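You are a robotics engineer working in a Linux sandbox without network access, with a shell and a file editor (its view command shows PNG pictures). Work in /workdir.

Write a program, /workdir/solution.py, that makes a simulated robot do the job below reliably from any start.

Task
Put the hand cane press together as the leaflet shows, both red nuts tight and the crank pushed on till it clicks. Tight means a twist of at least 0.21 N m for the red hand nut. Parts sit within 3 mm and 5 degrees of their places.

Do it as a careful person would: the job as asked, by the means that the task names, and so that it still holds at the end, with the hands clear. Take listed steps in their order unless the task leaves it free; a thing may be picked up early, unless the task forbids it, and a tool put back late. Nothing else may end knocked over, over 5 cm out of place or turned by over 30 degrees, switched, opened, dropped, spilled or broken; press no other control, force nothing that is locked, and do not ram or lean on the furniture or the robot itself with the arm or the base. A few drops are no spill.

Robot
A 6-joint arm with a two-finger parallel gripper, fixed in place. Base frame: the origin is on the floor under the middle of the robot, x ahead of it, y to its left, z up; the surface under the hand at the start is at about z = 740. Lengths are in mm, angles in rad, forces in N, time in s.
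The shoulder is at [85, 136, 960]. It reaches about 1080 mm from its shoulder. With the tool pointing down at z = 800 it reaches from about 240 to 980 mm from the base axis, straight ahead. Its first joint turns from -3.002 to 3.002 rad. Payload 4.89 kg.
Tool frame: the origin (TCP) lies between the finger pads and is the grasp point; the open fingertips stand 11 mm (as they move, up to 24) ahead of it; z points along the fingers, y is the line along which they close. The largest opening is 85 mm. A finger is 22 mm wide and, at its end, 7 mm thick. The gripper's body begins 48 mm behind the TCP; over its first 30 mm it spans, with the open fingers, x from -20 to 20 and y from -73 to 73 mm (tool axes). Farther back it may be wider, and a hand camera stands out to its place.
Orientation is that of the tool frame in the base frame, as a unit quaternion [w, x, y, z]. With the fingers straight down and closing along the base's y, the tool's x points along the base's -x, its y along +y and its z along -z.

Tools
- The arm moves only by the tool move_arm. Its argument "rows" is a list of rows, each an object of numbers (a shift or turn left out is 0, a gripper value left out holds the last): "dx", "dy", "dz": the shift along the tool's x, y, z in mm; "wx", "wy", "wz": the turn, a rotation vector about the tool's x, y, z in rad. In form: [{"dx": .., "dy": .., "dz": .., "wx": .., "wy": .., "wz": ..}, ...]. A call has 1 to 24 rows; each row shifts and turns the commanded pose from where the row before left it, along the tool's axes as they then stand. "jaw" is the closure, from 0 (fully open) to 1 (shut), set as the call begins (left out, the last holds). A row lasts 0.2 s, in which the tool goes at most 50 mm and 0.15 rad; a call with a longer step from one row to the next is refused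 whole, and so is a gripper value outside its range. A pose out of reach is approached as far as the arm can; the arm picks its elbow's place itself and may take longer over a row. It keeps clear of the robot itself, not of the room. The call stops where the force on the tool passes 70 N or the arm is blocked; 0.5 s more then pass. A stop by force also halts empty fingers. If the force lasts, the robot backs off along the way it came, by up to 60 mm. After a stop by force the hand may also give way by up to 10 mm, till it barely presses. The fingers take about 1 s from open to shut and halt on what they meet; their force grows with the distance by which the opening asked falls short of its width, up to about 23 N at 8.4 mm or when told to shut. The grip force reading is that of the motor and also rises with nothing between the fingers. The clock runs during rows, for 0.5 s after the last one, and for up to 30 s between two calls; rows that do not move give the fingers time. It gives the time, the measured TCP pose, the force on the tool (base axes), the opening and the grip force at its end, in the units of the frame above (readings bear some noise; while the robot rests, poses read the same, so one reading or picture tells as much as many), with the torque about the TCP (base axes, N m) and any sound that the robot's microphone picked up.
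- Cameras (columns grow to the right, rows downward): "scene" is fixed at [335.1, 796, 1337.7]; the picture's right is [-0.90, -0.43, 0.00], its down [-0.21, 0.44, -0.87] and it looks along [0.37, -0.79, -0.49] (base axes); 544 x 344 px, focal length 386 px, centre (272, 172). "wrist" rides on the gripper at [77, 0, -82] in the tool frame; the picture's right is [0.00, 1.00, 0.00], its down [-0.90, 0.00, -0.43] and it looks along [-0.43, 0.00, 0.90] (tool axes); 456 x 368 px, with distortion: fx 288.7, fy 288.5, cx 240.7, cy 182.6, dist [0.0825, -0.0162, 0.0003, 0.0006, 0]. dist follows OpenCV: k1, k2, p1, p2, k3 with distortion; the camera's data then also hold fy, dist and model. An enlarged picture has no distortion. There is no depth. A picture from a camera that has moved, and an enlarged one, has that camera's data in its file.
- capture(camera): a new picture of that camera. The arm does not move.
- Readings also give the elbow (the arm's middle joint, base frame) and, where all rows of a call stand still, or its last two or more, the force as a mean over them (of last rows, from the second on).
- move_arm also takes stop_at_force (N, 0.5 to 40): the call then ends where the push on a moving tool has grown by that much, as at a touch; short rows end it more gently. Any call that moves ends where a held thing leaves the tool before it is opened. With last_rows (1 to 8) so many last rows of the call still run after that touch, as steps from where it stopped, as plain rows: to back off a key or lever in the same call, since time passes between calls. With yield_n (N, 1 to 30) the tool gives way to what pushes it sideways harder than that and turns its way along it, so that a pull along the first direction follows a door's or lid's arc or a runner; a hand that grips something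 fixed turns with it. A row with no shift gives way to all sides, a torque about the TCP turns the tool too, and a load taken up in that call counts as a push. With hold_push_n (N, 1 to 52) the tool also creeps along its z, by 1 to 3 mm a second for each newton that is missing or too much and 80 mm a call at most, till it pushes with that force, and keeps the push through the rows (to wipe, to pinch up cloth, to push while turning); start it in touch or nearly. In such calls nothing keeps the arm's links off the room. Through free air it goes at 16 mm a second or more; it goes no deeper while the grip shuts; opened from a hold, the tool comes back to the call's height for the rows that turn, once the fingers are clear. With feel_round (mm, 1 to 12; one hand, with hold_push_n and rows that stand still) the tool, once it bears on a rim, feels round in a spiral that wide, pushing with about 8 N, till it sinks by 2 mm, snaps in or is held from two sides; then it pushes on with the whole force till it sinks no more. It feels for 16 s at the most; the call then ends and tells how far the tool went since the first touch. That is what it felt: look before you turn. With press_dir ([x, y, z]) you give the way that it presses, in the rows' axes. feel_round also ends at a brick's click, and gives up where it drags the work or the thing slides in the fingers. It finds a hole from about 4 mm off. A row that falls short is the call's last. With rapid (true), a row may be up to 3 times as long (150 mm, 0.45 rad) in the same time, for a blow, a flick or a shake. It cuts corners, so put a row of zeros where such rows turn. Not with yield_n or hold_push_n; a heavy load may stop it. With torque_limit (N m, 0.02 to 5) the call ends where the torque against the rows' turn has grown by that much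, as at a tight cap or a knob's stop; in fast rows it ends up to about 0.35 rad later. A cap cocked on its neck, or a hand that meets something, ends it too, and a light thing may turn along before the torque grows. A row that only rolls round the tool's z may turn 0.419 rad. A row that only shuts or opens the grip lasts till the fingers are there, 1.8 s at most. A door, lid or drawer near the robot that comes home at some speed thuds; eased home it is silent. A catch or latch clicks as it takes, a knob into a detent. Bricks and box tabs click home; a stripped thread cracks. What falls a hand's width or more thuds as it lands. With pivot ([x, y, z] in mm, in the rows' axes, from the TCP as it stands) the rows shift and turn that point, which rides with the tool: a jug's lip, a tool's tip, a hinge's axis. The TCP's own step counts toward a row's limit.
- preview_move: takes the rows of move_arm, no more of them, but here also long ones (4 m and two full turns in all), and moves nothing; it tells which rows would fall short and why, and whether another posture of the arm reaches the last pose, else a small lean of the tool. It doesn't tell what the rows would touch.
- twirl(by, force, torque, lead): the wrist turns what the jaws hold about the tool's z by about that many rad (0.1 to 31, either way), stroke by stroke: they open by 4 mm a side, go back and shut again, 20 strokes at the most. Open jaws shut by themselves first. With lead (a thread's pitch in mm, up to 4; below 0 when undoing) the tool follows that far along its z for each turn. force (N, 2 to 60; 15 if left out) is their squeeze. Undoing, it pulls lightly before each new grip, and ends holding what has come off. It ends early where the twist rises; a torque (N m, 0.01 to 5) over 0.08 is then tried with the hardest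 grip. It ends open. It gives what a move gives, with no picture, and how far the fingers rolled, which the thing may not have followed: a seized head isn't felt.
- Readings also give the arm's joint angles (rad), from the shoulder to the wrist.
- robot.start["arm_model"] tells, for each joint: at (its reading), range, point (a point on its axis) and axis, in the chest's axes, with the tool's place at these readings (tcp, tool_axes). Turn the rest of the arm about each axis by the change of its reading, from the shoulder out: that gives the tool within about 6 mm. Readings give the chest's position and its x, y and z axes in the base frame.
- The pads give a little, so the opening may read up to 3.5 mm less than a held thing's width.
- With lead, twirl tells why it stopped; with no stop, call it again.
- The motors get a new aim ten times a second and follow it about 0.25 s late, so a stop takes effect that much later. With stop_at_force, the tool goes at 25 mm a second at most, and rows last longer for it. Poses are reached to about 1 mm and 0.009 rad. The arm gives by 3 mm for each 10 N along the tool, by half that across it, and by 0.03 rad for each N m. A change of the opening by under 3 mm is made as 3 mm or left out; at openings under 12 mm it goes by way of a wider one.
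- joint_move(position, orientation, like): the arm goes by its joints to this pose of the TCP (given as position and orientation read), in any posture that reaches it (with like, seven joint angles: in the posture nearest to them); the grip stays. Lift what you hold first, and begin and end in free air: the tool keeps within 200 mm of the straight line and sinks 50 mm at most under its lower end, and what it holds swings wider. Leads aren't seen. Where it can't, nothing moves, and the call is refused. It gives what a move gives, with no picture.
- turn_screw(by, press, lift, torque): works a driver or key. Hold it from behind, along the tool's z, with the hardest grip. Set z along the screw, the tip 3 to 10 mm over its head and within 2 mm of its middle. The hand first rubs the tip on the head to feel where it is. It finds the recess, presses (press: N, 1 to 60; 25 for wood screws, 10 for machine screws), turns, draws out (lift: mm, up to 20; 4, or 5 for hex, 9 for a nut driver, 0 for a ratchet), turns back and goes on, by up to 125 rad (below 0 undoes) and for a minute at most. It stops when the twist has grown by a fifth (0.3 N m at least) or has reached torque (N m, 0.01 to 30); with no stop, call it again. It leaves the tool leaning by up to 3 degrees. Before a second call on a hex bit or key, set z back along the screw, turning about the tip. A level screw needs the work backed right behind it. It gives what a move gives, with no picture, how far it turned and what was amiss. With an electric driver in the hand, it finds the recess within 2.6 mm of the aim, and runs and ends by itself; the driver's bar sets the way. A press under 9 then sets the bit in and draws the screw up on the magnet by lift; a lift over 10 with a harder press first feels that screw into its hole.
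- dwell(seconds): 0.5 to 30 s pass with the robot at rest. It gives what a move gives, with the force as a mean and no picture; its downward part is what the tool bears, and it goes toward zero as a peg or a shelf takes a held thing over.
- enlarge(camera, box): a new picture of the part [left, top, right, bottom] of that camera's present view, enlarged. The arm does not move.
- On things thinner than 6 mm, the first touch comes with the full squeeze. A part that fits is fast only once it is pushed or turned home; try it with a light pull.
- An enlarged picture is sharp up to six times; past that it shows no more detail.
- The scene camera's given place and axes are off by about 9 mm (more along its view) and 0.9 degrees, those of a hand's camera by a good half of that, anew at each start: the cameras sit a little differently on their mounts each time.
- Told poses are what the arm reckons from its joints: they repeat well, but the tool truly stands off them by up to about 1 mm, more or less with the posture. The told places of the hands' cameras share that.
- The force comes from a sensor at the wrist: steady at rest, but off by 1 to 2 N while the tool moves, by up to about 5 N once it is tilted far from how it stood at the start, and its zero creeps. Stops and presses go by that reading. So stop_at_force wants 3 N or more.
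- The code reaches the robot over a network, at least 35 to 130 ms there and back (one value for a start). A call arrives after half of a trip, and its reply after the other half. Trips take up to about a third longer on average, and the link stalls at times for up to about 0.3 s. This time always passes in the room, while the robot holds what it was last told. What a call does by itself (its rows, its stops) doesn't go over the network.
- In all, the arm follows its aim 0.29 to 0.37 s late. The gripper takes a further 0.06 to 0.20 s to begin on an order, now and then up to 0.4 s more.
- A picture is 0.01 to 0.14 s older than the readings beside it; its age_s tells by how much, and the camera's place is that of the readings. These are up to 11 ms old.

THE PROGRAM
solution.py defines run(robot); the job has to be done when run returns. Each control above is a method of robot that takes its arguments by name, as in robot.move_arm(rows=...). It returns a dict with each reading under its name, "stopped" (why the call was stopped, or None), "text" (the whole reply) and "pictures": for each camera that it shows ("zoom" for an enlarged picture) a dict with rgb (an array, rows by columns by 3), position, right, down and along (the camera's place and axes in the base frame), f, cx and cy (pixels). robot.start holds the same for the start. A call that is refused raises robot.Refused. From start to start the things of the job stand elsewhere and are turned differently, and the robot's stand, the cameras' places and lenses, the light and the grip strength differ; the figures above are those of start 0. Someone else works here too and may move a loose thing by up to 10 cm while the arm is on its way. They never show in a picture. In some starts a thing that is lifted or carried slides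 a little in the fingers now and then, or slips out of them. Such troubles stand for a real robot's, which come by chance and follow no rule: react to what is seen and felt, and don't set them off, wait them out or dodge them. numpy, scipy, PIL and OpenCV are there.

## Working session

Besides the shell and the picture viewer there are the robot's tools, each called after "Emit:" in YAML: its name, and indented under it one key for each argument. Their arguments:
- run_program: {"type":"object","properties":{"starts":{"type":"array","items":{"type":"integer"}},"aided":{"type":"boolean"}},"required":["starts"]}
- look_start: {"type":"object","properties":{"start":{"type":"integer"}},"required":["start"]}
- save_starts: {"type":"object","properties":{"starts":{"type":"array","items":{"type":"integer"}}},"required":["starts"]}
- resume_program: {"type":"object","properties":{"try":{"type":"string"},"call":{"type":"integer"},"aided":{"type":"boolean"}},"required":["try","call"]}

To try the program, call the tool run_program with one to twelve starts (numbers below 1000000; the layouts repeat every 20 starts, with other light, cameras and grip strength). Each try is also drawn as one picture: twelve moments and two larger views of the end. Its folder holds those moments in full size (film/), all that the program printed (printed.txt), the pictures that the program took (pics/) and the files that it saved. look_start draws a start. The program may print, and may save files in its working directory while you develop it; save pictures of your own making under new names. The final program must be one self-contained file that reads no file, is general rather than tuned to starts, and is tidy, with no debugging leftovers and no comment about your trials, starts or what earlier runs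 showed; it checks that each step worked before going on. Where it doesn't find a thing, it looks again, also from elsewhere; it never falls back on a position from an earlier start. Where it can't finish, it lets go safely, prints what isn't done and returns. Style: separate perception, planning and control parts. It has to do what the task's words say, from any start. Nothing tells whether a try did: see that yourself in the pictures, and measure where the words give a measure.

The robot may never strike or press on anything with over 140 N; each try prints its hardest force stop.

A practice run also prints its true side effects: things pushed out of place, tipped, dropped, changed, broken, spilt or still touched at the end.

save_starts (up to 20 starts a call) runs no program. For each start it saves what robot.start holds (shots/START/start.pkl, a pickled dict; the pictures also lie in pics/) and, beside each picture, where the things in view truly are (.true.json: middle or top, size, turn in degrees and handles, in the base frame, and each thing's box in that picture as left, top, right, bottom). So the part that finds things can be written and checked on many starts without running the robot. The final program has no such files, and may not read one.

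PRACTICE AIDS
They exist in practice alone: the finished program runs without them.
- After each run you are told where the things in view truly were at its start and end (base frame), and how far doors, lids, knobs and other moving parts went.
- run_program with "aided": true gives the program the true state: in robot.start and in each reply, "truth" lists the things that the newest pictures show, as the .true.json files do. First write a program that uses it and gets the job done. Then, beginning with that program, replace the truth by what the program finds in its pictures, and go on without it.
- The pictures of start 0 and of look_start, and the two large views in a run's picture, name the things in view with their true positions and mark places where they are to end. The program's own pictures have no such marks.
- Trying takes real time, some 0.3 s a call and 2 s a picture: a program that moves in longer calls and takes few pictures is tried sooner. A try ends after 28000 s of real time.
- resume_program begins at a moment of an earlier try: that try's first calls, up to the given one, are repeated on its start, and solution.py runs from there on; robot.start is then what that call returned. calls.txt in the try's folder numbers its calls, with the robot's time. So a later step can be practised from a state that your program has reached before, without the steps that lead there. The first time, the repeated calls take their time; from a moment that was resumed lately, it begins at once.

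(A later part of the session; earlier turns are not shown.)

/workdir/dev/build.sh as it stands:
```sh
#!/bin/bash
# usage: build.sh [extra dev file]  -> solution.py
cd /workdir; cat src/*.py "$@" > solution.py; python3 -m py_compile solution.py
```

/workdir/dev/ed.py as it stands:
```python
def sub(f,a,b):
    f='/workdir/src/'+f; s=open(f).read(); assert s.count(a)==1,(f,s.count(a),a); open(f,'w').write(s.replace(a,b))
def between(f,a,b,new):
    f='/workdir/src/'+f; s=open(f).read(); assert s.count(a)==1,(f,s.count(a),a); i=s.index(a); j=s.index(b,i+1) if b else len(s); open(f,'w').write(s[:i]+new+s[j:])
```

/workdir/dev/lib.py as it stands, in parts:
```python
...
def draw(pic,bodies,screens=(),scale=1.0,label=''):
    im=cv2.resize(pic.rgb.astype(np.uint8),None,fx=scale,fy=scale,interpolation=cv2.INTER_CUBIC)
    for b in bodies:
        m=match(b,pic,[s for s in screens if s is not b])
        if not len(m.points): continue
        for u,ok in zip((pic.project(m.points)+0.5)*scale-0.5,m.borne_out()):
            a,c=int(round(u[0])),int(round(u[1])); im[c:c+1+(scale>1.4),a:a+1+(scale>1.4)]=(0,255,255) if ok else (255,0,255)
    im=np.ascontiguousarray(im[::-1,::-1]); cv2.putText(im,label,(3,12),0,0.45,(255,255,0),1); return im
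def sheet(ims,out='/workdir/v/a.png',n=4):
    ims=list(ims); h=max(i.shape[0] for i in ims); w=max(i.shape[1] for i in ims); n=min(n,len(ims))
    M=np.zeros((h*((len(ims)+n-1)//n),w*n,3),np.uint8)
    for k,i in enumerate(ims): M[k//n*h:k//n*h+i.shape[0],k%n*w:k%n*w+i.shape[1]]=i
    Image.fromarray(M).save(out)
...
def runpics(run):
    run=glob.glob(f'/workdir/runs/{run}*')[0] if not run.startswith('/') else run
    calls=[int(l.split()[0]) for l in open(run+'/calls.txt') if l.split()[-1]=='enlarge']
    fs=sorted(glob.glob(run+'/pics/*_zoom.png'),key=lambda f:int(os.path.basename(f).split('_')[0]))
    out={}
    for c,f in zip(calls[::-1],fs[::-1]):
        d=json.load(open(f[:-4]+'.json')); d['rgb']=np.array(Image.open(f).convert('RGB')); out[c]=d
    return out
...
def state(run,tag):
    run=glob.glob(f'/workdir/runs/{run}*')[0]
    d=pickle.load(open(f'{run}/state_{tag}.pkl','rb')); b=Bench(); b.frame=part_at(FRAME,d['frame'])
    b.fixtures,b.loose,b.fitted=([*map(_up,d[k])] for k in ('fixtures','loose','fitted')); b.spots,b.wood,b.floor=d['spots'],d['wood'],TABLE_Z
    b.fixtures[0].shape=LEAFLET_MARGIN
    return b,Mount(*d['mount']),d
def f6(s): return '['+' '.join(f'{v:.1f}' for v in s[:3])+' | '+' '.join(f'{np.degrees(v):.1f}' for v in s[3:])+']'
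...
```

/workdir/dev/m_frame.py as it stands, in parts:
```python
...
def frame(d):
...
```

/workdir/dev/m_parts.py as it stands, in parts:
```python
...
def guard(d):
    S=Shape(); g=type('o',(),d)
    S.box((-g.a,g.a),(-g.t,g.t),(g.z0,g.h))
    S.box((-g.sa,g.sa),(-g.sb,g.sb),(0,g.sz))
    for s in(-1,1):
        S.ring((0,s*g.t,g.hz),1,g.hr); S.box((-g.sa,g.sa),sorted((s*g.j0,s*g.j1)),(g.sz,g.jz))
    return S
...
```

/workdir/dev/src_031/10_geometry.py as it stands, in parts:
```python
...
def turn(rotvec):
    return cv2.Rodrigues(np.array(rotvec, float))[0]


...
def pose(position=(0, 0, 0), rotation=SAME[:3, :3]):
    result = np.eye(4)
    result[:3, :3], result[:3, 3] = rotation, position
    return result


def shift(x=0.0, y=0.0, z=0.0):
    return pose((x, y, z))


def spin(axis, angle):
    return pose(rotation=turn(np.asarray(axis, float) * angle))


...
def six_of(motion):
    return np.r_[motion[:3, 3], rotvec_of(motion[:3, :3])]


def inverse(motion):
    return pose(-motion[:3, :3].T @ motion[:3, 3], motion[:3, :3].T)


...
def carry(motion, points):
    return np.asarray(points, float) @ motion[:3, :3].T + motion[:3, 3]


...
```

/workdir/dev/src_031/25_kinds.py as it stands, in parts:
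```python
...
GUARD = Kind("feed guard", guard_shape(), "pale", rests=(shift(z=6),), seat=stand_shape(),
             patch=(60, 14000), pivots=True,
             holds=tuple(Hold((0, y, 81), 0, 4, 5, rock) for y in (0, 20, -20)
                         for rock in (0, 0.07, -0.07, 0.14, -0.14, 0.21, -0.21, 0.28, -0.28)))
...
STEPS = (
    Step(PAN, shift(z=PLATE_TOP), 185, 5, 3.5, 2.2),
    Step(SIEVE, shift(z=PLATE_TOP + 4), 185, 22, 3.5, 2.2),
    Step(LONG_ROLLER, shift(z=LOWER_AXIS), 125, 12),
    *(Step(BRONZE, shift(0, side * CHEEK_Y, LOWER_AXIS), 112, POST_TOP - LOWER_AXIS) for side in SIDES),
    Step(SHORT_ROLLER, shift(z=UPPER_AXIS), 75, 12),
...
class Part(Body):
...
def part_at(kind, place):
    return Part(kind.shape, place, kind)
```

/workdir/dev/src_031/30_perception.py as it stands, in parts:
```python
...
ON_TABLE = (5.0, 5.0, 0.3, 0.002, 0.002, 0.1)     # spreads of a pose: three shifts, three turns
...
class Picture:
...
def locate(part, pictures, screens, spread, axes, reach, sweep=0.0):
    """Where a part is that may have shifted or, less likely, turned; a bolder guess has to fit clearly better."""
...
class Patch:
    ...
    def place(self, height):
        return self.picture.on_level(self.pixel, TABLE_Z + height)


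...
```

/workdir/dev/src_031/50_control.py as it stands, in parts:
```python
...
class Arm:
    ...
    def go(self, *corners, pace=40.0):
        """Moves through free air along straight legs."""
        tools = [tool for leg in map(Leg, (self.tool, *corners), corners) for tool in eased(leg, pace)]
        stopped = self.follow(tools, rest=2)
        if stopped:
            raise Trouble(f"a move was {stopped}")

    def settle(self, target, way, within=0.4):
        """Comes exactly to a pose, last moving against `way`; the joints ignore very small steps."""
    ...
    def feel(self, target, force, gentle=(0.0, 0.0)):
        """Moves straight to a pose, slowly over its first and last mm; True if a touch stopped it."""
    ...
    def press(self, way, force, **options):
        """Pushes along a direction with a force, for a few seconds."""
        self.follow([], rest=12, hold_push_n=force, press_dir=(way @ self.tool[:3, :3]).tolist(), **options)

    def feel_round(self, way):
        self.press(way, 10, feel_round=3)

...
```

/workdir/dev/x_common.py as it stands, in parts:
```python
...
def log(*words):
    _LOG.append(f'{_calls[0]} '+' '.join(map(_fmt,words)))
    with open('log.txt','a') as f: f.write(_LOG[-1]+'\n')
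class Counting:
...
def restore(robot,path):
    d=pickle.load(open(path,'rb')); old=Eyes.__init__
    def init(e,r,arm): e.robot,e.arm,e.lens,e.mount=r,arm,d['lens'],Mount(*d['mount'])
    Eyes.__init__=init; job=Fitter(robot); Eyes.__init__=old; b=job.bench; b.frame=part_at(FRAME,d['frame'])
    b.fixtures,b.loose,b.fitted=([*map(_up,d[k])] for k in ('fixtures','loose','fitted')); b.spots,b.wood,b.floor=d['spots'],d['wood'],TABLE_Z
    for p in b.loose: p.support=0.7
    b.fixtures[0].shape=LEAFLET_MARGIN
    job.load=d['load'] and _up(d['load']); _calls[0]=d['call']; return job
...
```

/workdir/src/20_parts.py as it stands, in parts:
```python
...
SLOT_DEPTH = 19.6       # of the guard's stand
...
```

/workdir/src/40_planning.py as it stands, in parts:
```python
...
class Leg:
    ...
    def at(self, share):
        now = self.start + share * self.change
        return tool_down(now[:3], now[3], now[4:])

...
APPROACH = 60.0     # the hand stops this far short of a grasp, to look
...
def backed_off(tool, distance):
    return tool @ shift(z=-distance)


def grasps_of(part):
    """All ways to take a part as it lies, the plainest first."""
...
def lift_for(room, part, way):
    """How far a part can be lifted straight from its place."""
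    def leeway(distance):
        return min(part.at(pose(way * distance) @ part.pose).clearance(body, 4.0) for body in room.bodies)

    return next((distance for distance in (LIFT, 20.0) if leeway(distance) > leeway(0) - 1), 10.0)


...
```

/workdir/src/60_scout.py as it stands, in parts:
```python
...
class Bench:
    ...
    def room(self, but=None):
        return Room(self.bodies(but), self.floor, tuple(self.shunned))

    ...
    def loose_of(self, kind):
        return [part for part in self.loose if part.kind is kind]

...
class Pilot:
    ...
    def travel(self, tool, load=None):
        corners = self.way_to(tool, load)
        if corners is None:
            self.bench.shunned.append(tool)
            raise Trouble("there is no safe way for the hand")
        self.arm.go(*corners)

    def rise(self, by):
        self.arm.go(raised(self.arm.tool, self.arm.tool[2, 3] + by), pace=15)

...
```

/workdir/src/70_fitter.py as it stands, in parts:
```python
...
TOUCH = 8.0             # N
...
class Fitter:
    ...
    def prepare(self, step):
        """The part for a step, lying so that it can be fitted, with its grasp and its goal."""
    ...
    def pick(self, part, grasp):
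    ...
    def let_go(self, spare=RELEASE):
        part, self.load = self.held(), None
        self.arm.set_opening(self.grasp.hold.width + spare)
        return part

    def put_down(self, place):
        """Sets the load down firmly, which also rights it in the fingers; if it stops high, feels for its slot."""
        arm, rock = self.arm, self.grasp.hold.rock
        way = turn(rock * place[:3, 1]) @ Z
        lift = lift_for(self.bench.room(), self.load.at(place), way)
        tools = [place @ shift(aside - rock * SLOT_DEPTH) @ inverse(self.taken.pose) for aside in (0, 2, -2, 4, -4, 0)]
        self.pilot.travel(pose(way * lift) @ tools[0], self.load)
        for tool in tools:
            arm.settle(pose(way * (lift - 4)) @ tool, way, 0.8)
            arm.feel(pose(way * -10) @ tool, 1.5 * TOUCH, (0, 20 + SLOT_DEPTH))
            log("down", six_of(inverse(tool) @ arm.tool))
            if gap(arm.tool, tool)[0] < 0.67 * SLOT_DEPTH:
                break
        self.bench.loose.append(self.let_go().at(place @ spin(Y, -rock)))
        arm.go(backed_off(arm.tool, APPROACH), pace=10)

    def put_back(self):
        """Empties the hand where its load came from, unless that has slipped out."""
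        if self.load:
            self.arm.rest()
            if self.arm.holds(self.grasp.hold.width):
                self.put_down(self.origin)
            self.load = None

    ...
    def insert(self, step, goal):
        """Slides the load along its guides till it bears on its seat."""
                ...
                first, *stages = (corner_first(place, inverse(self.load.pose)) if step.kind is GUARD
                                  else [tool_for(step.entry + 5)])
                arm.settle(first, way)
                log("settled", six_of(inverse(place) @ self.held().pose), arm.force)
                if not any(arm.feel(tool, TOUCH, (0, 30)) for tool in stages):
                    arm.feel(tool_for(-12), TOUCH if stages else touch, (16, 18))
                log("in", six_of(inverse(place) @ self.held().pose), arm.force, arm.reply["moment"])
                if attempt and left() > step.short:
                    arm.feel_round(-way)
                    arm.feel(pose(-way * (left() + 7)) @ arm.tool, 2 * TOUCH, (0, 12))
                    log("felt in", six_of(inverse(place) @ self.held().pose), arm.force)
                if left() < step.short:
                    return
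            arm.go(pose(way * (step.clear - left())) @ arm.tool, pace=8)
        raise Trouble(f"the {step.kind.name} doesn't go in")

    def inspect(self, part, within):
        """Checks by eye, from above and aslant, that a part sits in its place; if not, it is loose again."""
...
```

```bash
cd /workdir && cat > dev/t32.py <<'EOF'
exec(open('/workdir/dev/lib.py').read())
b,m,d=state('030_start205',8); P=runpics('033_start205')
g=b.frame.pose@STEPS[8].goal; guard=b.loose_of(GUARD)[0]
st=Part(GUARD.seat,guard.pose,GUARD); ims=[]
for c in (363,404,460,513):
    c=min(P,key=lambda k:abs(k-c)); pic=Picture(P[c],m,4)
    held=part_at(GUARD,pic.tool@inverse(grasps_of(guard)[0].grip))
    start=st.at(st.pose@shift(-3.5*(c>370)))
    st=locate(start,[pic],[held],ON_TABLE,None,8)
    print(c,carry(inverse(g),st.pose[:3,3]),st.pose[:3,3],round(st.support,2),f6(six_of(inverse(start.pose)@st.pose)))
    ims.append(draw(pic,[st],[held],label=str(c)))
sheet(ims)
EOF
python3 dev/t32.py
```

```text
363 [ 161.68 -366.52  -53.96] [ 911.07 -372.4   746.07] 0.68 [0.7 -0.2 -0.1 | 0.0 -0.0 -0.1]
404 [ 155.35 -363.67  -54.08] [ 904.74 -369.53  745.94] 0.68 [-3.4 -0.3 -0.1 | 0.0 -0.0 -0.2]
460 [ 150.44 -361.09  -54.16] [ 899.84 -366.94  745.87] 0.77 [-2.0 0.1 -0.1 | 0.0 -0.0 -0.3]
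513 [ 145.06 -357.56  -54.24] [ 894.47 -363.39  745.79] 0.78 [-2.9 0.7 -0.1 | 0.0 -0.0 -0.4]
```

View /workdir/v/a.png

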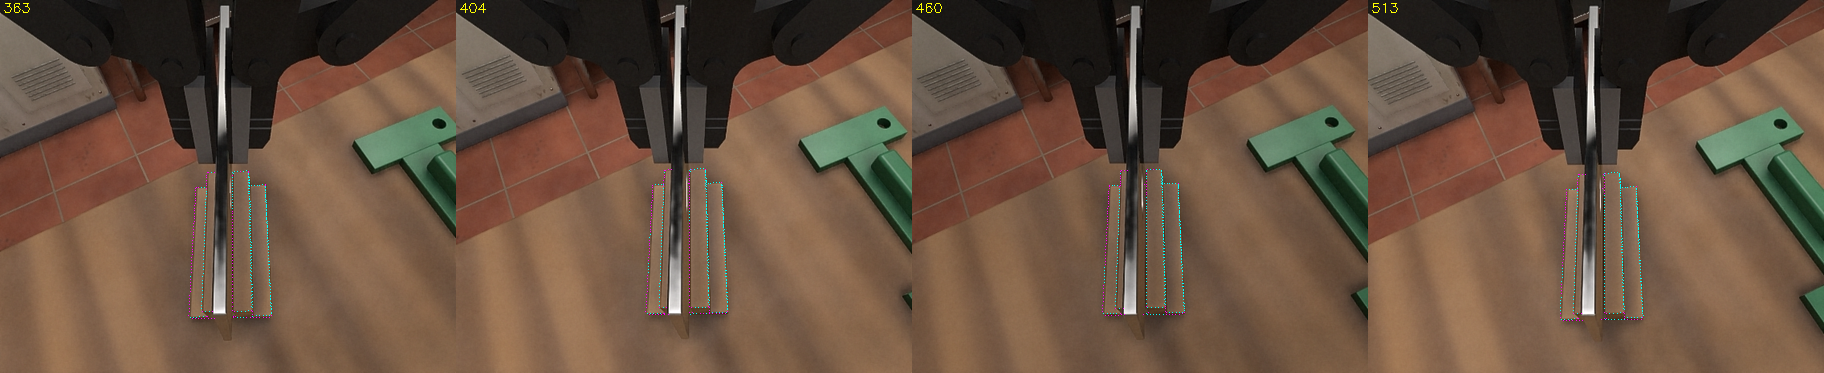

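```bash
cd /workdir && cat > /tmp/e8.py <<'EOF'
exec(open('/workdir/dev/ed.py').read())
between('70_fitter.py','''    def put_down(self, place):''','''    def put_back(self):''','''    def put_down(self, place):
        """Sets the load down firmly, which also rights it in the fingers; if it stops high, feels for its slot."""
        arm, rock = self.arm, self.grasp.hold.rock
        way = turn(rock * place[:3, 1]) @ Z
        lift = lift_for(self.bench.room(), self.load.at(place), way)
        tool = place @ shift(-rock * SLOT_DEPTH) @ inverse(self.taken.pose)
        self.pilot.travel(pose(way * lift) @ tool, self.load)
        arm.settle(pose(way * (lift - 4)) @ tool, way, 0.8)
        arm.feel(pose(way * -10) @ tool, 1.5 * TOUCH, (0, 33 if self.load.kind is GUARD else 20))
        log("down", six_of(inverse(tool) @ arm.tool))
        for radius in (5, 9):
            if self.load.kind is GUARD and (arm.tool - tool)[:3, 3] @ way > 0.67 * SLOT_DEPTH:
                arm.feel_round(-way, radius)
                log("felt down", six_of(inverse(tool) @ arm.tool), arm.reply["text"][:250])
        self.bench.loose.append(self.let_go().at(place @ spin(Y, -rock)))
        arm.go(backed_off(arm.tool, APPROACH), pace=10)

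''')
sub('50_control.py','''    def feel_round(self, way):
        self.press(way, 10, feel_round=3)''','''    def feel_round(self, way, radius):
        self.press(way, 10, feel_round=radius)''')
sub('70_fitter.py','arm.feel_round(-way)\n','arm.feel_round(-way, 3)\n')
EOF
python3 /tmp/e8.py; cat > dev/x_g.py <<'EOF'


def run(robot):
    y=robot.start['position'][1]
    job=restore(Counting(robot),'/workdir/runs/RUN/state_8.pkl'); step=STEPS[8]; arm=job.arm
    for e in (1.5,-1.5,2.5,-2.5,0):
        log('#### error',e)
        try: part,grasp,goal=job.prepare(step); job.pick(part,grasp)
        except Trouble as t: log('TROUBLE',t); break
        try:
            job.insert(step,pose(e*job.bench.frame.pose[:3,1])@goal)
            if e==0: break
            arm.go(shift(z=130)@arm.tool,pace=8)
        except Trouble as t: log('TROUBLE',t)
        job.put_back()
    if job.load: job.let_go(); job.pilot.rise(100); job.inspect(part_at(GUARD,goal),3)
EOF
sed 's/RUN/030_start205/' dev/x_g.py > /tmp/xg.py; dev/build.sh dev/x_common.py /tmp/xg.py
```

```text
(no output)
```

Emit:
resume_program:
  try: "030_start205"
  call: 349
  aided: true

```text
start 205: the program ran to its end; ended at 1102 s after 230 calls; force stops 0; side effects: none; picture: runs/034_start205/film.png
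truly, at the start (base frame, mm): juice pan middle [820.0, 276.0, 753.0], turned 84.0 degrees; juice sieve middle [935.0, 439.0, 758.0], turned 145.0 degrees; long-shaft roller middle [599.0, 284.0, 780.0], turned 174.0 degrees; short-shaft roller middle [684.0, 288.0, 780.0], turned 174.0 degrees; bronze bearing middle [846.0, 138.0, 765.0], turned 143.0 degrees; nylon bearing middle [648.0, -184.0, 760.0], turned -8.0 degrees; bronze bearing middle [604.0, -363.0, 765.0], turned -84.0 degrees; nylon bearing middle [638.0, 62.0, 760.0], turned 124.0 degrees; top bridge middle [763.0, -322.0, 752.0], turned 85.0 degrees; feed guard middle [911.0, -372.0, 789.0], turned -117.0 degrees; red hand nut middle [920.0, -20.0, 750.0], turned -147.0 degrees; red hand nut middle [930.0, -102.0, 750.0], turned -79.0 degrees; hand crank middle [894.0, -186.0, 752.0], turned -156.0 degrees; roller cradle middle [641.0, 286.0, 760.0], turned -96.0 degrees
truly, at the end (base frame, mm): juice pan middle [791.0, -5.0, 763.0], turned 90.0 degrees; juice sieve middle [790.0, -5.0, 772.0], turned -90.0 degrees; long-shaft roller middle [790.0, -11.0, 817.0], turned 180.0 degrees; short-shaft roller middle [790.0, 2.0, 867.0], turned 180.0 degrees; bronze bearing middle [790.0, -67.0, 843.0], turned 90.0 degrees; nylon bearing middle [790.0, 57.0, 888.0], turned 90.0 degrees; bronze bearing middle [790.0, 57.0, 843.0], turned -90.0 degrees; nylon bearing middle [790.0, -67.0, 888.0], turned 90.0 degrees; top bridge middle [763.0, -322.0, 752.0], turned 85.0 degrees; feed guard middle [751.0, -4.0, 843.0], turned -90.0 degrees; red hand nut middle [920.0, -20.0, 750.0], turned -147.0 degrees; red hand nut middle [930.0, -102.0, 750.0], turned -79.0 degrees; hand crank middle [894.0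, -186.0, 752.0], turned -156.0 degrees; roller cradle middle [641.0, 286.0, 760.0], turned -96.0 degrees; cane press leaflet middle [1109.0, -72.0, 873.0], turned -86.0 degrees
```

```bash
cd /workdir && grep -vE "hunt|fits|lead|press|settled|lifted|load|gripped|grasp" runs/034_start205/log.txt | cut -c1-330; sed 's/RUN/030_start200/' dev/x_g.py > /tmp/xg.py; dev/build.sh dev/x_common.py /tmp/xg.py
```

```text
349 #### error 1.50
357 seen 0.98 [-0.1 0.0 0.0 | -0.0 0.0 -0.1]
378 in [0.6 -0.5 -0.2 | -0.1 -0.0 -0.1] [0.1 0.1 0.6] (-0.05 -0.08 0.02)
385 down [-0.6 0.6 -19.6 | -0.4 0.0 0.1]
386 STOP stopped in row 12: it sank and bears again, or is held from two sides; the commanded pose is now the measured one
386 felt down [-0.5 -3.6 0.2 | -0.2 1.0 0.1] clock: 715.8
position: [902.3, -368.7, 846.5]
orientation: [0.028, 0.852, 0.521, 0.024]
contact_force: [0.4, 0.6, 1.6]
mean force: [-0.23, 0.6, 5.68]
moment: [-0.05, 0.0, 0.02]
gripper_width: 4.1
joint angles: [-0.564, 1.227, 0.0, 0
388 #### error -1.50
392 gone feed guard 0.20
405 seen 0.98 [0.0 0.3 -0.2 | 0.0 0.0 -0.0]
429 in [0.1 -1.5 0.6 | -0.9 -0.2 0.0] [1.5 3.5 1.1] (-0.07 0.05 0.06)
436 down [0.3 0.1 -20.7 | -0.4 -0.5 -0.4]
437 STOP stopped in row 12: it sank and bears again, or is held from two sides; the commanded pose is now the measured one
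437 felt down [0.0 -4.2 -0.1 | -0.4 0.3 0.3] clock: 820.2
position: [893.3, -363.7, 846.0]
orientation: [0.031, 0.854, 0.52, 0.02]
contact_force: [-0.1, 0.0, 1.2]
mean force: [-0.12, 0.53, 5.57]
moment: [-0.14, 0.04, 0.01]
gripper_width: 4.1
joint angles: [-0.562, 1.175, 0.0, 
439 #### error 2.50
443 gone feed guard 0.28
456 seen 0.98 [0.3 0.4 -0.3 | 0.0 0.0 0.0]
480 in [-0.3 1.0 2.1 | 0.8 0.2 -0.1] [0.1 -1.3 -0.2] (0.08 -0.08 -0.01)
490 down [-1.6 0.6 -21.1 | 0.3 0.4 0.0]
491 STOP stopped in row 12: it sank and bears again, or is held from two sides; the commanded pose is now the measured one
491 felt down [-1.7 -3.2 0.6 | -0.1 -0.0 -0.6] clock: 930.0
position: [884.5, -360.8, 845.6]
orientation: [0.029, 0.852, 0.522, 0.019]
contact_force: [-0.2, -0.7, 0.9]
mean force: [-0.05, 0.09, 5.36]
moment: [0.06, 0.06, 0.0]
gripper_width: 4.1
joint angles: [-0.564, 1.136, 0.0,
493 #### error -2.50
501 seen 0.98 [-3.4 -1.1 0.1 | -0.0 0.0 0.5]
521 in [-0.4 0.7 0.2 | -0.3 0.2 -0.1] [1.9 2.9 0.2] (0.09 0.00 0.03)
531 down [0.8 0.9 -19.7 | -0.0 -0.2 -0.0]
532 STOP stopped in row 12: it sank and bears again, or is held from two sides; the commanded pose is now the measured one
532 felt down [0.5 -3.7 0.1 | 0.3 0.8 0.1] clock: 1023.0
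position: [875.9, -355.9, 845.8]
orientation: [0.025, 0.853, 0.52, 0.024]
contact_force: [0.0, -1.0, 0.2]
mean force: [0.24, 0.11, 4.96]
moment: [0.21, 0.04, 0.03]
gripper_width: 4.1
joint angles: [-0.569, 1.098, 0.0, 
534 #### error 0
538 gone feed guard 0.27
551 seen 0.98 [0.0 0.2 -0.1 | 0.0 0.0 0.0]
572 in [0.4 1.5 -0.3 | 0.5 0.1 0.0] [0.8 -1.2 0.9] (0.15 0.07 0.01)
579 placed 0.94 (0.93 0.93) [1.1 1.3 0.5 | 0.1 -0.5 0.1] 1.53
```

```bash
cd /workdir; ls; ls src dev; wc -l src/*; cat dev/x_g.py; cat dev/x_common.py; cat dev/build.sh
```

```text
__pycache__
dev
pics
runs
shots
solution.py
src
start0
v
dev:
base.py
build.sh
dig.py
e1.py
e2.py
e3.py
e4.py
e5.py
ed.py
final.py
frame.pkl
frame2.pkl
geom_old.py
lib.py
m_frame.py
m_parts.py
measure.py
mos.py
pk.py
src_018
src_021
src_029
src_031
t1.py
t10.py
t11.py
t12.py
t13.py
t14.py
t15.py
t16.py
t17.py
t18.py
t19.py
t2.py
t20.py
t21.py
t22.py
t23.py
t24.py
t25.py
t26.py
t27.py
t28.py
t29.py
t3.py
t30.py
t31.py
t32.py
t4.py
t5.py
t6.py
t7.py
t8.py
t9.py
viewlib.py
x_a.py
x_b.py
x_c.py
x_common.py
x_d.py
x_e.py
x_f.py
x_g.py
x_survey.py

src:
00_header.py
10_geometry.py
20_parts.py
25_kinds.py
30_perception.py
40_planning.py
50_control.py
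60_scout.py
70_fitter.py
    10 src/00_header.py
   260 src/10_geometry.py
   204 src/20_parts.py
   117 src/25_kinds.py
   374 src/30_perception.py
   348 src/40_planning.py
   133 src/50_control.py
   256 src/60_scout.py
   360 src/70_fitter.py
  2062 total


def run(robot):
    y=robot.start['position'][1]
    job=restore(Counting(robot),'/workdir/runs/RUN/state_8.pkl'); step=STEPS[8]; arm=job.arm
    for e in (1.5,-1.5,2.5,-2.5,0):
        log('#### error',e)
        try: part,grasp,goal=job.prepare(step); job.pick(part,grasp)
        except Trouble as t: log('TROUBLE',t); break
        try:
            job.insert(step,pose(e*job.bench.frame.pose[:3,1])@goal)
            if e==0: break
            arm.go(shift(z=130)@arm.tool,pace=8)
        except Trouble as t: log('TROUBLE',t)
        job.put_back()
    if job.load: job.let_go(); job.pilot.rise(100); job.inspect(part_at(GUARD,goal),3)


import pickle, time, os
def _fmt(w):
    if isinstance(w,(tuple,list)): return '('+' '.join(map(_fmt,w))+')'
    if isinstance(w,np.ndarray):
        if w.shape==(6,) and np.abs(w[3:]).max()<0.7 : return '['+' '.join(f'{v:.1f}' for v in w[:3])+' | '+' '.join(f'{np.degrees(v):.1f}' for v in w[3:])+']'
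        return '['+' '.join(f'{v:.1f}' for v in w.ravel())+']'
    if isinstance(w,(float,np.floating)): return f'{w:.2f}'
    return str(w)
_calls=[0]; _LOG=[]
def log(*words):
    _LOG.append(f'{_calls[0]} '+' '.join(map(_fmt,words)))
    with open('log.txt','a') as f: f.write(_LOG[-1]+'\n')
class Counting:
    def __init__(s,r): s.r=r; s.start=r.start; s.Refused=r.Refused
    def __getattr__(s,k):
        f=getattr(s.r,k)
        def g(**kw):
            _calls[0]+=1; o=f(**kw)
            if o.get('stopped') and 'as much as was asked' not in o['stopped']: log('STOP',o['stopped'][:150])
            for l in o.get('text','').split('\n'):
                if 'short by' in l: log('SHORT',k,l[:200])
                if 'sound' in l.lower() or 'heard' in l.lower(): log('SOUND',l)
            return o
        return g
_ALL={k.name:k for k in (*KINDS,FRAME,LEAFLET)}
def _pk(b): return (b.kind.name,True,b.pose) if isinstance(b,Part) else ([k.name for k in KINDS if k.seat is b.shape][0],False,b.pose)
def _up(t): return part_at(_ALL[t[0]],t[2]) if t[1] else Body(_ALL[t[0]].seat,t[2])
def save(job,tag):
    b=job.bench
    pickle.dump(dict(call=_calls[0],frame=b.frame.pose,fixtures=[*map(_pk,b.fixtures)],loose=[*map(_pk,b.loose)],fitted=[*map(_pk,b.fitted)],spots=b.spots,wood=b.wood,
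        mount=(job.eyes.mount.seat,job.eyes.mount.error),lens=job.eyes.lens,load=job.load and _pk(job.load)),open(f'state_{tag}.pkl','wb'))
    log('SAVED',tag)
def restore(robot,path):
    d=pickle.load(open(path,'rb')); old=Eyes.__init__
    def init(e,r,arm): e.robot,e.arm,e.lens,e.mount=r,arm,d['lens'],Mount(*d['mount'])
    Eyes.__init__=init; job=Fitter(robot); Eyes.__init__=old; b=job.bench; b.frame=part_at(FRAME,d['frame'])
    b.fixtures,b.loose,b.fitted=([*map(_up,d[k])] for k in ('fixtures','loose','fitted')); b.spots,b.wood,b.floor=d['spots'],d['wood'],TABLE_Z
    for p in b.loose: p.support=0.7
    b.fixtures[0].shape=LEAFLET_MARGIN
    job.load=d['load'] and _up(d['load']); _calls[0]=d['call']; return job
_run=run; _complete=Fitter.complete
def _c(self,step):
    save(self,len(self.bench.fitted)); t=time.process_time(); _complete(self,step); log('cpu',round(time.process_time()-t))
Fitter.complete=_c
def run(robot): _run(Counting(robot))
def go_on(robot,path):
    job=restore(Counting(robot),path)
    for step in STEPS[len(job.bench.fitted):]: job.complete(step)
    job.pilot.rise(100)
#!/bin/bash
# usage: build.sh [extra dev file]  -> solution.py
cd /workdir; cat src/*.py "$@" > solution.py; python3 -m py_compile solution.py
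```

```bash
cd /workdir; cat src/70_fitter.py
```

```text
# ======================================================================================
# THE JOB.  Each part is found, taken, put in and checked, in the leaflet's order.
# ======================================================================================

ATTEMPTS = 6
IN_GRIP = (1.0, 0.6, 0.5, 0.02, 0.02, 0.005)    # a held part's spread, in the pads' axes
PRESS_SPREAD = (0.7, 0.7, 0.7, 0.001, 0.001, 0.003)
IN_PLACE = (1.5, 1.5, 1.0, 0.015, 0.015, 0.02)
ASKEW = np.radians(4.5)
TOUCH = 8.0             # N
LIGHT_TOUCH = 4.5       # N
NUT_TORQUE = 0.33       # N m; aimed at
NUT_TIGHT = 0.25        # N m; enough, with a margin over the 0.21 that the task asks for
THREAD_PITCH = 1.0
CRANK_PUSHES = (20, 35, 50)     # N; tried in turn if the crank doesn't click at a touch
END_PLAY = 1.5          # pushing the crank on shifts its roller at least this far


class Fitter:
    def __init__(self, robot):
        self.pilot = Pilot(robot)
        self.scout = Scout(self.pilot)
        self.arm, self.eyes, self.bench = self.pilot.arm, self.pilot.eyes, self.pilot.bench
        self.load = None        # the part in the hand as last seen, placed in the tool's axes
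        self.taken = None       # the same as it was when the fingers shut
        self.grasp = None
        self.origin = None      # where it was taken from
        self.offset = np.zeros(3)   # how far off its place the last part was seen to sit
        self.doubts = []

    def complete(self, step):
        """Does a step of the leaflet, starting afresh when something goes wrong."""
        self.bench.shunned.clear()
        for attempt in range(ATTEMPTS):
            try:
                if not (attempt and self.recover(step)):
                    self.fit(step if attempt < 2 else replace(step, within=Step.within))
                return
            except (Trouble, self.arm.robot.Refused) as trouble:
                log("TROUBLE", trouble)
                if attempt == ATTEMPTS - 1:
                    raise
                print(f"Trying the {step.kind.name} again, because {trouble}.")

    def fit(self, step):
        log("==", step.kind.name)
        part, grasp, goal = self.prepare(step)
        self.pick(part, grasp)
        towards_pan = pose(self.offset * (0.5, 0.5, 0)) if step.kind is SIEVE else SAME
        self.insert(step, towards_pan @ goal)
        part = part_at(step.kind, self.bench.frame.pose @ step.goal if step.kind is CRANK else goal)
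        doubts = []
        if step.kind is CRANK:
            doubts = self.fasten_crank(part)
        elif step.kind is NUT:
            self.tighten_nut(goal)
        else:
            self.let_go()
            self.pilot.rise(max(60, step.clear - 20))
        self.inspect(part, step.within)
        self.doubts += doubts

    # ---- taking parts and putting them down

    def prepare(self, step):
        """The part for a step, lying so that it can be fitted, with its grasp and its goal."""
        bench, place = self.bench, (self.bench.frame.pose @ step.goal)[:3, 3]

        def plan_for(part):
            return plan_fitting(bench.room(but=part), part, step, bench.frame.pose)

        for _ in range(ATTEMPTS):
            if not bench.loose_of(step.kind):
                self.scout.hunt(self.arm.tool[:3, 3])
            parts = bench.loose_of(step.kind)
            if not parts:
                raise Trouble(f"the {step.kind.name} is nowhere to be seen")
            in_the_way = [part for part in parts if np.hypot(*(part.middle - place)[:2]) < 30]
            parts = in_the_way or parts
            plans = [(plan[0].cost, part) for part in parts if (plan := plan_for(part))]
            part = min(plans, key=lambda plan: plan[0])[1] if plans else parts[0]
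            if self.scout.check_on(part.middle):
                if plan := plan_for(part):
                    return part, *plan
                self.restage(part, step)
        raise Trouble(f"the {step.kind.name} can't be brought to hand")

    def restage(self, part, step):
        """Puts a part where the hand can take it the way that its step needs."""
        bench = self.bench
        room = bench.room(but=part)
        plans = (plan_detour(room, part, step, bench.frame.pose, bench.spots, moves) for moves in (1, 2, 3))
        plan = next(filter(None, plans), None)
        if plan is None:
            raise Trouble(f"the hand can't take the {part.kind.name}")
        grasp, place = plan
        log("detour to", place[:3, 3])
        if self.scout.check_on(place[:3, 3]):
            self.pick(part, grasp)
            self.put_down(place)

    def pick(self, part, grasp):
        arm, bench = self.arm, self.bench
        opening = opening_for(bench.room(but=part), part, grasp, 0.0)
        if opening is None:
            raise Trouble(f"there is no room for the hand at the {part.kind.name}")
        log("grasp", grasp.hold, round(grasp.cost, 2), opening)
        above = backed_off(grasp.tool_at(part.pose), APPROACH)
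        if not bench.room().allows([shift(z=up) @ above for up in (0, 30, 60, 90)], FULL_OPENING, margin=5):
            arm.set_opening(opening)
        self.pilot.travel(above)
        picture = self.eyes.close_up(surroundings(part, 15))
        seen = locate(part, [picture], bench.screens(but=part), ON_TABLE, None, 8, 0.1)
        log("seen", seen.support, six_of(inverse(part.pose) @ seen.pose))
        if seen.support < 0.4:
            bench.loose.remove(part)
            raise Trouble(f"the {part.kind.name} isn't where it was")
        part.pose = seen.pose
        self.close_on(part, grasp, opening)
        bench.loose.remove(part)
        self.grasp, self.origin = grasp, part.pose @ spin(Y, grasp.hold.rock)
        self.load = self.taken = part.at(inverse(arm.tool) @ self.origin)
        way = grasp.way_out(part.pose)
        arm.go(pose(way * lift_for(bench.room(), part, way)) @ arm.tool, pace=10)
        log("lifted", arm.force, arm.reply["moment"])
        self.check_load(self.eyes.close_up(surroundings(self.held(), 15)))

    def close_on(self, part, grasp, opening):
        arm, tool = self.arm, grasp.tool_at(part.pose)
        arm.set_opening(opening)
        arm.go(backed_off(tool, APPROACH - 12))
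        touched = arm.feel(tool, TOUCH, (0, 5))
        if gap(arm.tool, tool)[0] > (2.5 if touched else 4.0):
            log("touch on the way down", six_of(inverse(tool) @ arm.tool))
            self.bench.shunned.append(tool)
            arm.go(backed_off(tool, APPROACH), pace=10)
            raise Trouble(f"the fingers met something at the {part.kind.name}")
        arm.set_opening(0)
        log("gripped", arm.opening, six_of(inverse(tool) @ arm.tool), arm.force, arm.reply["grasp_force"])
        if not arm.holds(grasp.hold.width):
            arm.set_opening(opening)
            arm.go(backed_off(tool, APPROACH), pace=10)
            raise Trouble(f"the fingers didn't shut on the {part.kind.name}")

    def held(self):
        return self.load.at(self.arm.tool @ self.load.pose)

    def check_load(self, picture):
        """Measures how the part sits in the fingers."""
        expected = self.taken.at(picture.tool @ self.taken.pose)
        pads = picture.tool @ shift(z=tip_reach(self.arm.opening) - 6) @ spin(X, np.pi / 2)
        seen = locate(expected, [picture], self.bench.screens(), IN_GRIP, pads, 9, 0.0 if expected.kind.pivots else 0.2)
        log("load", seen.support, six_of(about(inverse(pads @ spin(X, -np.pi / 2)), seen.pose @ inverse(expected.pose))))
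        if seen.support < 0.35:
            raise Trouble(f"the {self.load.kind.name} isn't in the hand as it should be")
        self.load = seen.at(inverse(picture.tool) @ seen.pose)

    def let_go(self, spare=RELEASE):
        part, self.load = self.held(), None
        self.arm.set_opening(self.grasp.hold.width + spare)
        return part

    def put_down(self, place):
        """Sets the load down firmly, which also rights it in the fingers; if it stops high, feels for its slot."""
        arm, rock = self.arm, self.grasp.hold.rock
        way = turn(rock * place[:3, 1]) @ Z
        lift = lift_for(self.bench.room(), self.load.at(place), way)
        tool = place @ shift(-rock * SLOT_DEPTH) @ inverse(self.taken.pose)
        self.pilot.travel(pose(way * lift) @ tool, self.load)
        arm.settle(pose(way * (lift - 4)) @ tool, way, 0.8)
        arm.feel(pose(way * -10) @ tool, 1.5 * TOUCH, (0, 33 if self.load.kind is GUARD else 20))
        log("down", six_of(inverse(tool) @ arm.tool))
        for radius in (5, 9):
            if self.load.kind is GUARD and (arm.tool - tool)[:3, 3] @ way > 0.67 * SLOT_DEPTH:
                arm.feel_round(-way, radius)
                log("felt down", six_of(inverse(tool) @ arm.tool), arm.reply["text"][:250])
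        self.bench.loose.append(self.let_go().at(place @ spin(Y, -rock)))
        arm.go(backed_off(arm.tool, APPROACH), pace=10)

    def put_back(self):
        """Empties the hand where its load came from, unless that has slipped out."""
        if self.load:
            self.arm.rest()
            if self.arm.holds(self.grasp.hold.width):
                self.put_down(self.origin)
            self.load = None

    def recover(self, step):
        """Puts back what the hand still holds, or looks for what it has lost; True if that sits in its place."""
        bench, place = self.bench, part_at(step.kind, self.bench.frame.pose @ step.goal)
        self.put_back()
        if bench.lacking(step.kind):
            log("LOST", step.kind.name, self.arm.tool[:3, 3])
            self.scout.hunt(self.arm.tool[:3, 3])
        if bench.lacking(step.kind) and (seen := self.scout.find_in_press(place, step.entry + 12)):
            log("seen in press", seen.support, six_of(inverse(place.pose) @ seen.pose))
            if step.kind not in (NUT, CRANK) and place.near(seen, step.within, ASKEW):
                self.inspect(place, step.within)
                return True
            bench.loose.append(seen)
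        return False

    # ---- putting parts in

    def sight_in(self, goal):
        """Measures the load and the press in one picture; gives the goal as the arm sees it here."""
        bench, round_load = self.bench, surroundings(self.held(), 25)
        picture = self.eyes.close_up(np.vstack([round_load, round_load - 30 * Z]))
        if share_unhidden(self.held(), picture, bench.screens()) > 0.85:
            self.check_load(picture)
        screens = [*bench.screens(but=bench.frame), self.held()]
        frame = align(bench.frame, [picture], screens, PRESS_SPREAD, pose(self.held().middle), 1.5)
        log("press", frame.support, six_of(inverse(bench.frame.pose) @ frame.pose))
        return frame.pose @ inverse(bench.frame.pose) @ goal

    def insert(self, step, goal):
        """Slides the load along its guides till it bears on its seat."""
        arm, way = self.arm, way_of(step, self.bench.frame.pose)

        def tool_for(distance):
            return pose(way * distance) @ place @ inverse(self.load.pose)

        def left():
            return (self.held().pose[:3, 3] - place[:3, 3]) @ way

        place, touch = goal, LIGHT_TOUCH if step.kind.pivots else TOUCH
        self.pilot.travel(tool_for(step.clear), self.load)
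        for attempt in range(1 if step.kind.pivots else 3):
            place = self.sight_in(goal)
            grasp = replace(self.grasp, grip=inverse(self.load.pose))
            if not can_fit(self.bench.room(), step, place, way, grasp, -1.5):
                raise Trouble(f"the {step.kind.name} has slid too far in the fingers")
            arm.settle(tool_for(step.clear), way, 1.0)
            if step.clear - step.entry > 30 and not arm.feel(tool_for(step.entry + 12), touch):
                place = self.sight_in(goal)
            if left() < step.entry + 31:
                first, *stages = (corner_first(place, inverse(self.load.pose)) if step.kind is GUARD
                                  else [tool_for(step.entry + 5)])
                arm.settle(first, way)
                log("settled", six_of(inverse(place) @ self.held().pose), arm.force)
                if not any(arm.feel(tool, TOUCH, (0, 30)) for tool in stages):
                    arm.feel(tool_for(-12), TOUCH if stages else touch, (16, 18))
                log("in", six_of(inverse(place) @ self.held().pose), arm.force, arm.reply["moment"])
                if attempt and left() > step.short:
                    arm.feel_round(-way, 3)
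                    arm.feel(pose(-way * (left() + 7)) @ arm.tool, 2 * TOUCH, (0, 12))
                    log("felt in", six_of(inverse(place) @ self.held().pose), arm.force)
                if left() < step.short:
                    return
            arm.go(pose(way * (step.clear - left())) @ arm.tool, pace=8)
        raise Trouble(f"the {step.kind.name} doesn't go in")

    def inspect(self, part, within):
        """Checks by eye, from above and aslant, that a part sits in its place; if not, it is loose again."""
        bench, outline, side = self.bench, surroundings(part, 15), open_side(part, self.bench.frame.pose)
        self.arm.set_opening(FULL_OPENING)
        pictures = [self.eyes.close_up(outline)]
        for further_round in (0.0, 1.0, -1.0):
            pictures += self.pilot.views([(outline, 250, side + further_round, 0.4)])
            seen = locate(part, pictures, bench.screens(), IN_PLACE, None, 10, 0.15)
            log("placed", seen.support, [support_of(seen, [p], bench.screens()) for p in pictures], six_of(inverse(part.pose) @ seen.pose), np.linalg.norm(seen.middle - part.middle))
            if seen.support > 0.45 and part.near(seen, within, ASKEW):
                break
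        if seen.support < 0.35 and part.kind is not NUT:
            raise Trouble(f"the {part.kind.name} isn't seen in its place")
        if seen.support < 0.35 or not part.near(seen, within, ASKEW):
            if part.kind not in (NUT, CRANK):
                bench.loose.append(seen)
                raise Trouble(f"the {part.kind.name} doesn't sit in its place")
            self.doubts.append(f"the {part.kind.name} is fast, but seems to be off its place")
        self.offset = seen.middle - part.middle
        bench.fitted.append(part)

    # ---- the nuts and the crank

    def tighten_nut(self, goal):
        """Screws down the nut that sits on its stud, till the twist has been felt twice running."""
        arm = self.arm
        height = (self.let_go(14).pose[2, 3] - goal[2, 3]).clip(0, None)
        tight = 0
        for _ in range(9):
            upright = tool_down(goal[:3, 3] + (max(height, 4.5) + 10 + tip_reach(NUT.holds[0].width)) * Z,
                                lean_and_yaw(arm.tool)[1])
            arm.go(upright, pace=10)
            arm.settle(upright, Z, 0.8)
            rolled, twist = arm.twirl(NUT_TORQUE, THREAD_PITCH)
            log("twirl", rolled, twist, arm.tool[2, 3] - upright[2, 3])
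            height -= rolled / (2 * np.pi) * THREAD_PITCH
            tight = tight + 1 if twist >= NUT_TIGHT else 0
            if tight == 2:
                break
        self.pilot.rise(60)
        if tight < 2:
            raise Trouble("a red hand nut doesn't get tight")

    def fasten_crank(self, crank):
        """Pushes the crank on till it clicks, lets it down to hang and sets it straight; gives what is in doubt."""
        arm, bench, way = self.arm, self.bench, crank.pose[:3, 1]
        for force in CRANK_PUSHES:
            if not arm.heard_click:
                arm.press(way, force)
                log("push", force, six_of(inverse(crank.pose) @ self.held().pose)[:3], arm.force)
                arm.press(way, 1)
                log("eased", six_of(inverse(crank.pose) @ self.held().pose)[:3], arm.force)
        doubts = [] if arm.heard_click else ["the crank wasn't heard to click"]
        arm.follow(plan_swing(bench.room(), arm.tool, self.held(), crank), rest=2)
        self.let_go(10)
        bench.loose.append(crank)
        with suppress(Trouble):
            arm.go(backed_off(arm.tool, 25), pace=10)
            self.pilot.rise(30)
            self.set_crank(crank)
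        bench.loose.remove(crank)
        return doubts

    def set_crank(self, crank):
        """Rocks the crank to plumb, and so eases its roller back to the middle of its play."""
        arm, bench = self.arm, self.bench
        room = bench.room(but=crank)
        grasp, opening = next(((grasp, opening) for grasp in grasps_of(crank)
                               if (opening := opening_for(room, crank, grasp, 3))), (None, None))
        if grasp:
            tool = grasp.tool_at(crank.pose)
            self.pilot.travel(backed_off(tool, APPROACH))
            arm.set_opening(FULL_OPENING)
            picture = self.eyes.close_up(surroundings(crank, 25))
            axes = crank.pose @ spin(X, np.pi / 2)
            seen = search(crank, [picture], 0, 0.8, bench.screens(but=crank), (0.3, 0.3, 2, 0.005, 0.005, 0.3), axes)
            if seen.support < 0.35:
                raise Trouble("the crank isn't on its shaft")
            offset = six_of(inverse(crank.pose) @ seen.pose)
            drawn = offset * (0, 1, 0, 0, 0, 0) - (0, END_PLAY, 0, 0, 0, 0)
            log("crank hangs", seen.support, offset)
            self.close_on(seen, grasp, opening)
            shares = np.linspace(0, 1, 21)[1:]
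            arm.follow([grasp.tool_at(crank.pose @ nudge((1 - share) * offset + share * drawn)
                                      @ spin(Y, 0.2 * np.sin(2 * np.pi * share))) for share in shares], rest=2)
            log("rocked", six_of(inverse(crank.pose) @ arm.tool @ inverse(grasp.grip)), arm.force)
            arm.set_opening(opening)
            arm.go(backed_off(tool, APPROACH), pace=10)


def run(robot):
    fitter, done = Fitter(robot), 0
    try:
        fitter.scout.survey()
        for step in STEPS:
            fitter.complete(step)
            done += 1
    except (Trouble, robot.Refused) as trouble:
        print(f"Stopped because {trouble}. Not fitted: {', '.join(step.kind.name for step in STEPS[done:])}.")
    else:
        print("The press is together, but " + "; ".join(fitter.doubts) + "." if fitter.doubts else
              "The press is together: both nuts are tight and the crank has clicked on.")
    with suppress(Trouble, robot.Refused):
        fitter.put_back()
    with suppress(Trouble, robot.Refused):
        fitter.pilot.rise(100)
```

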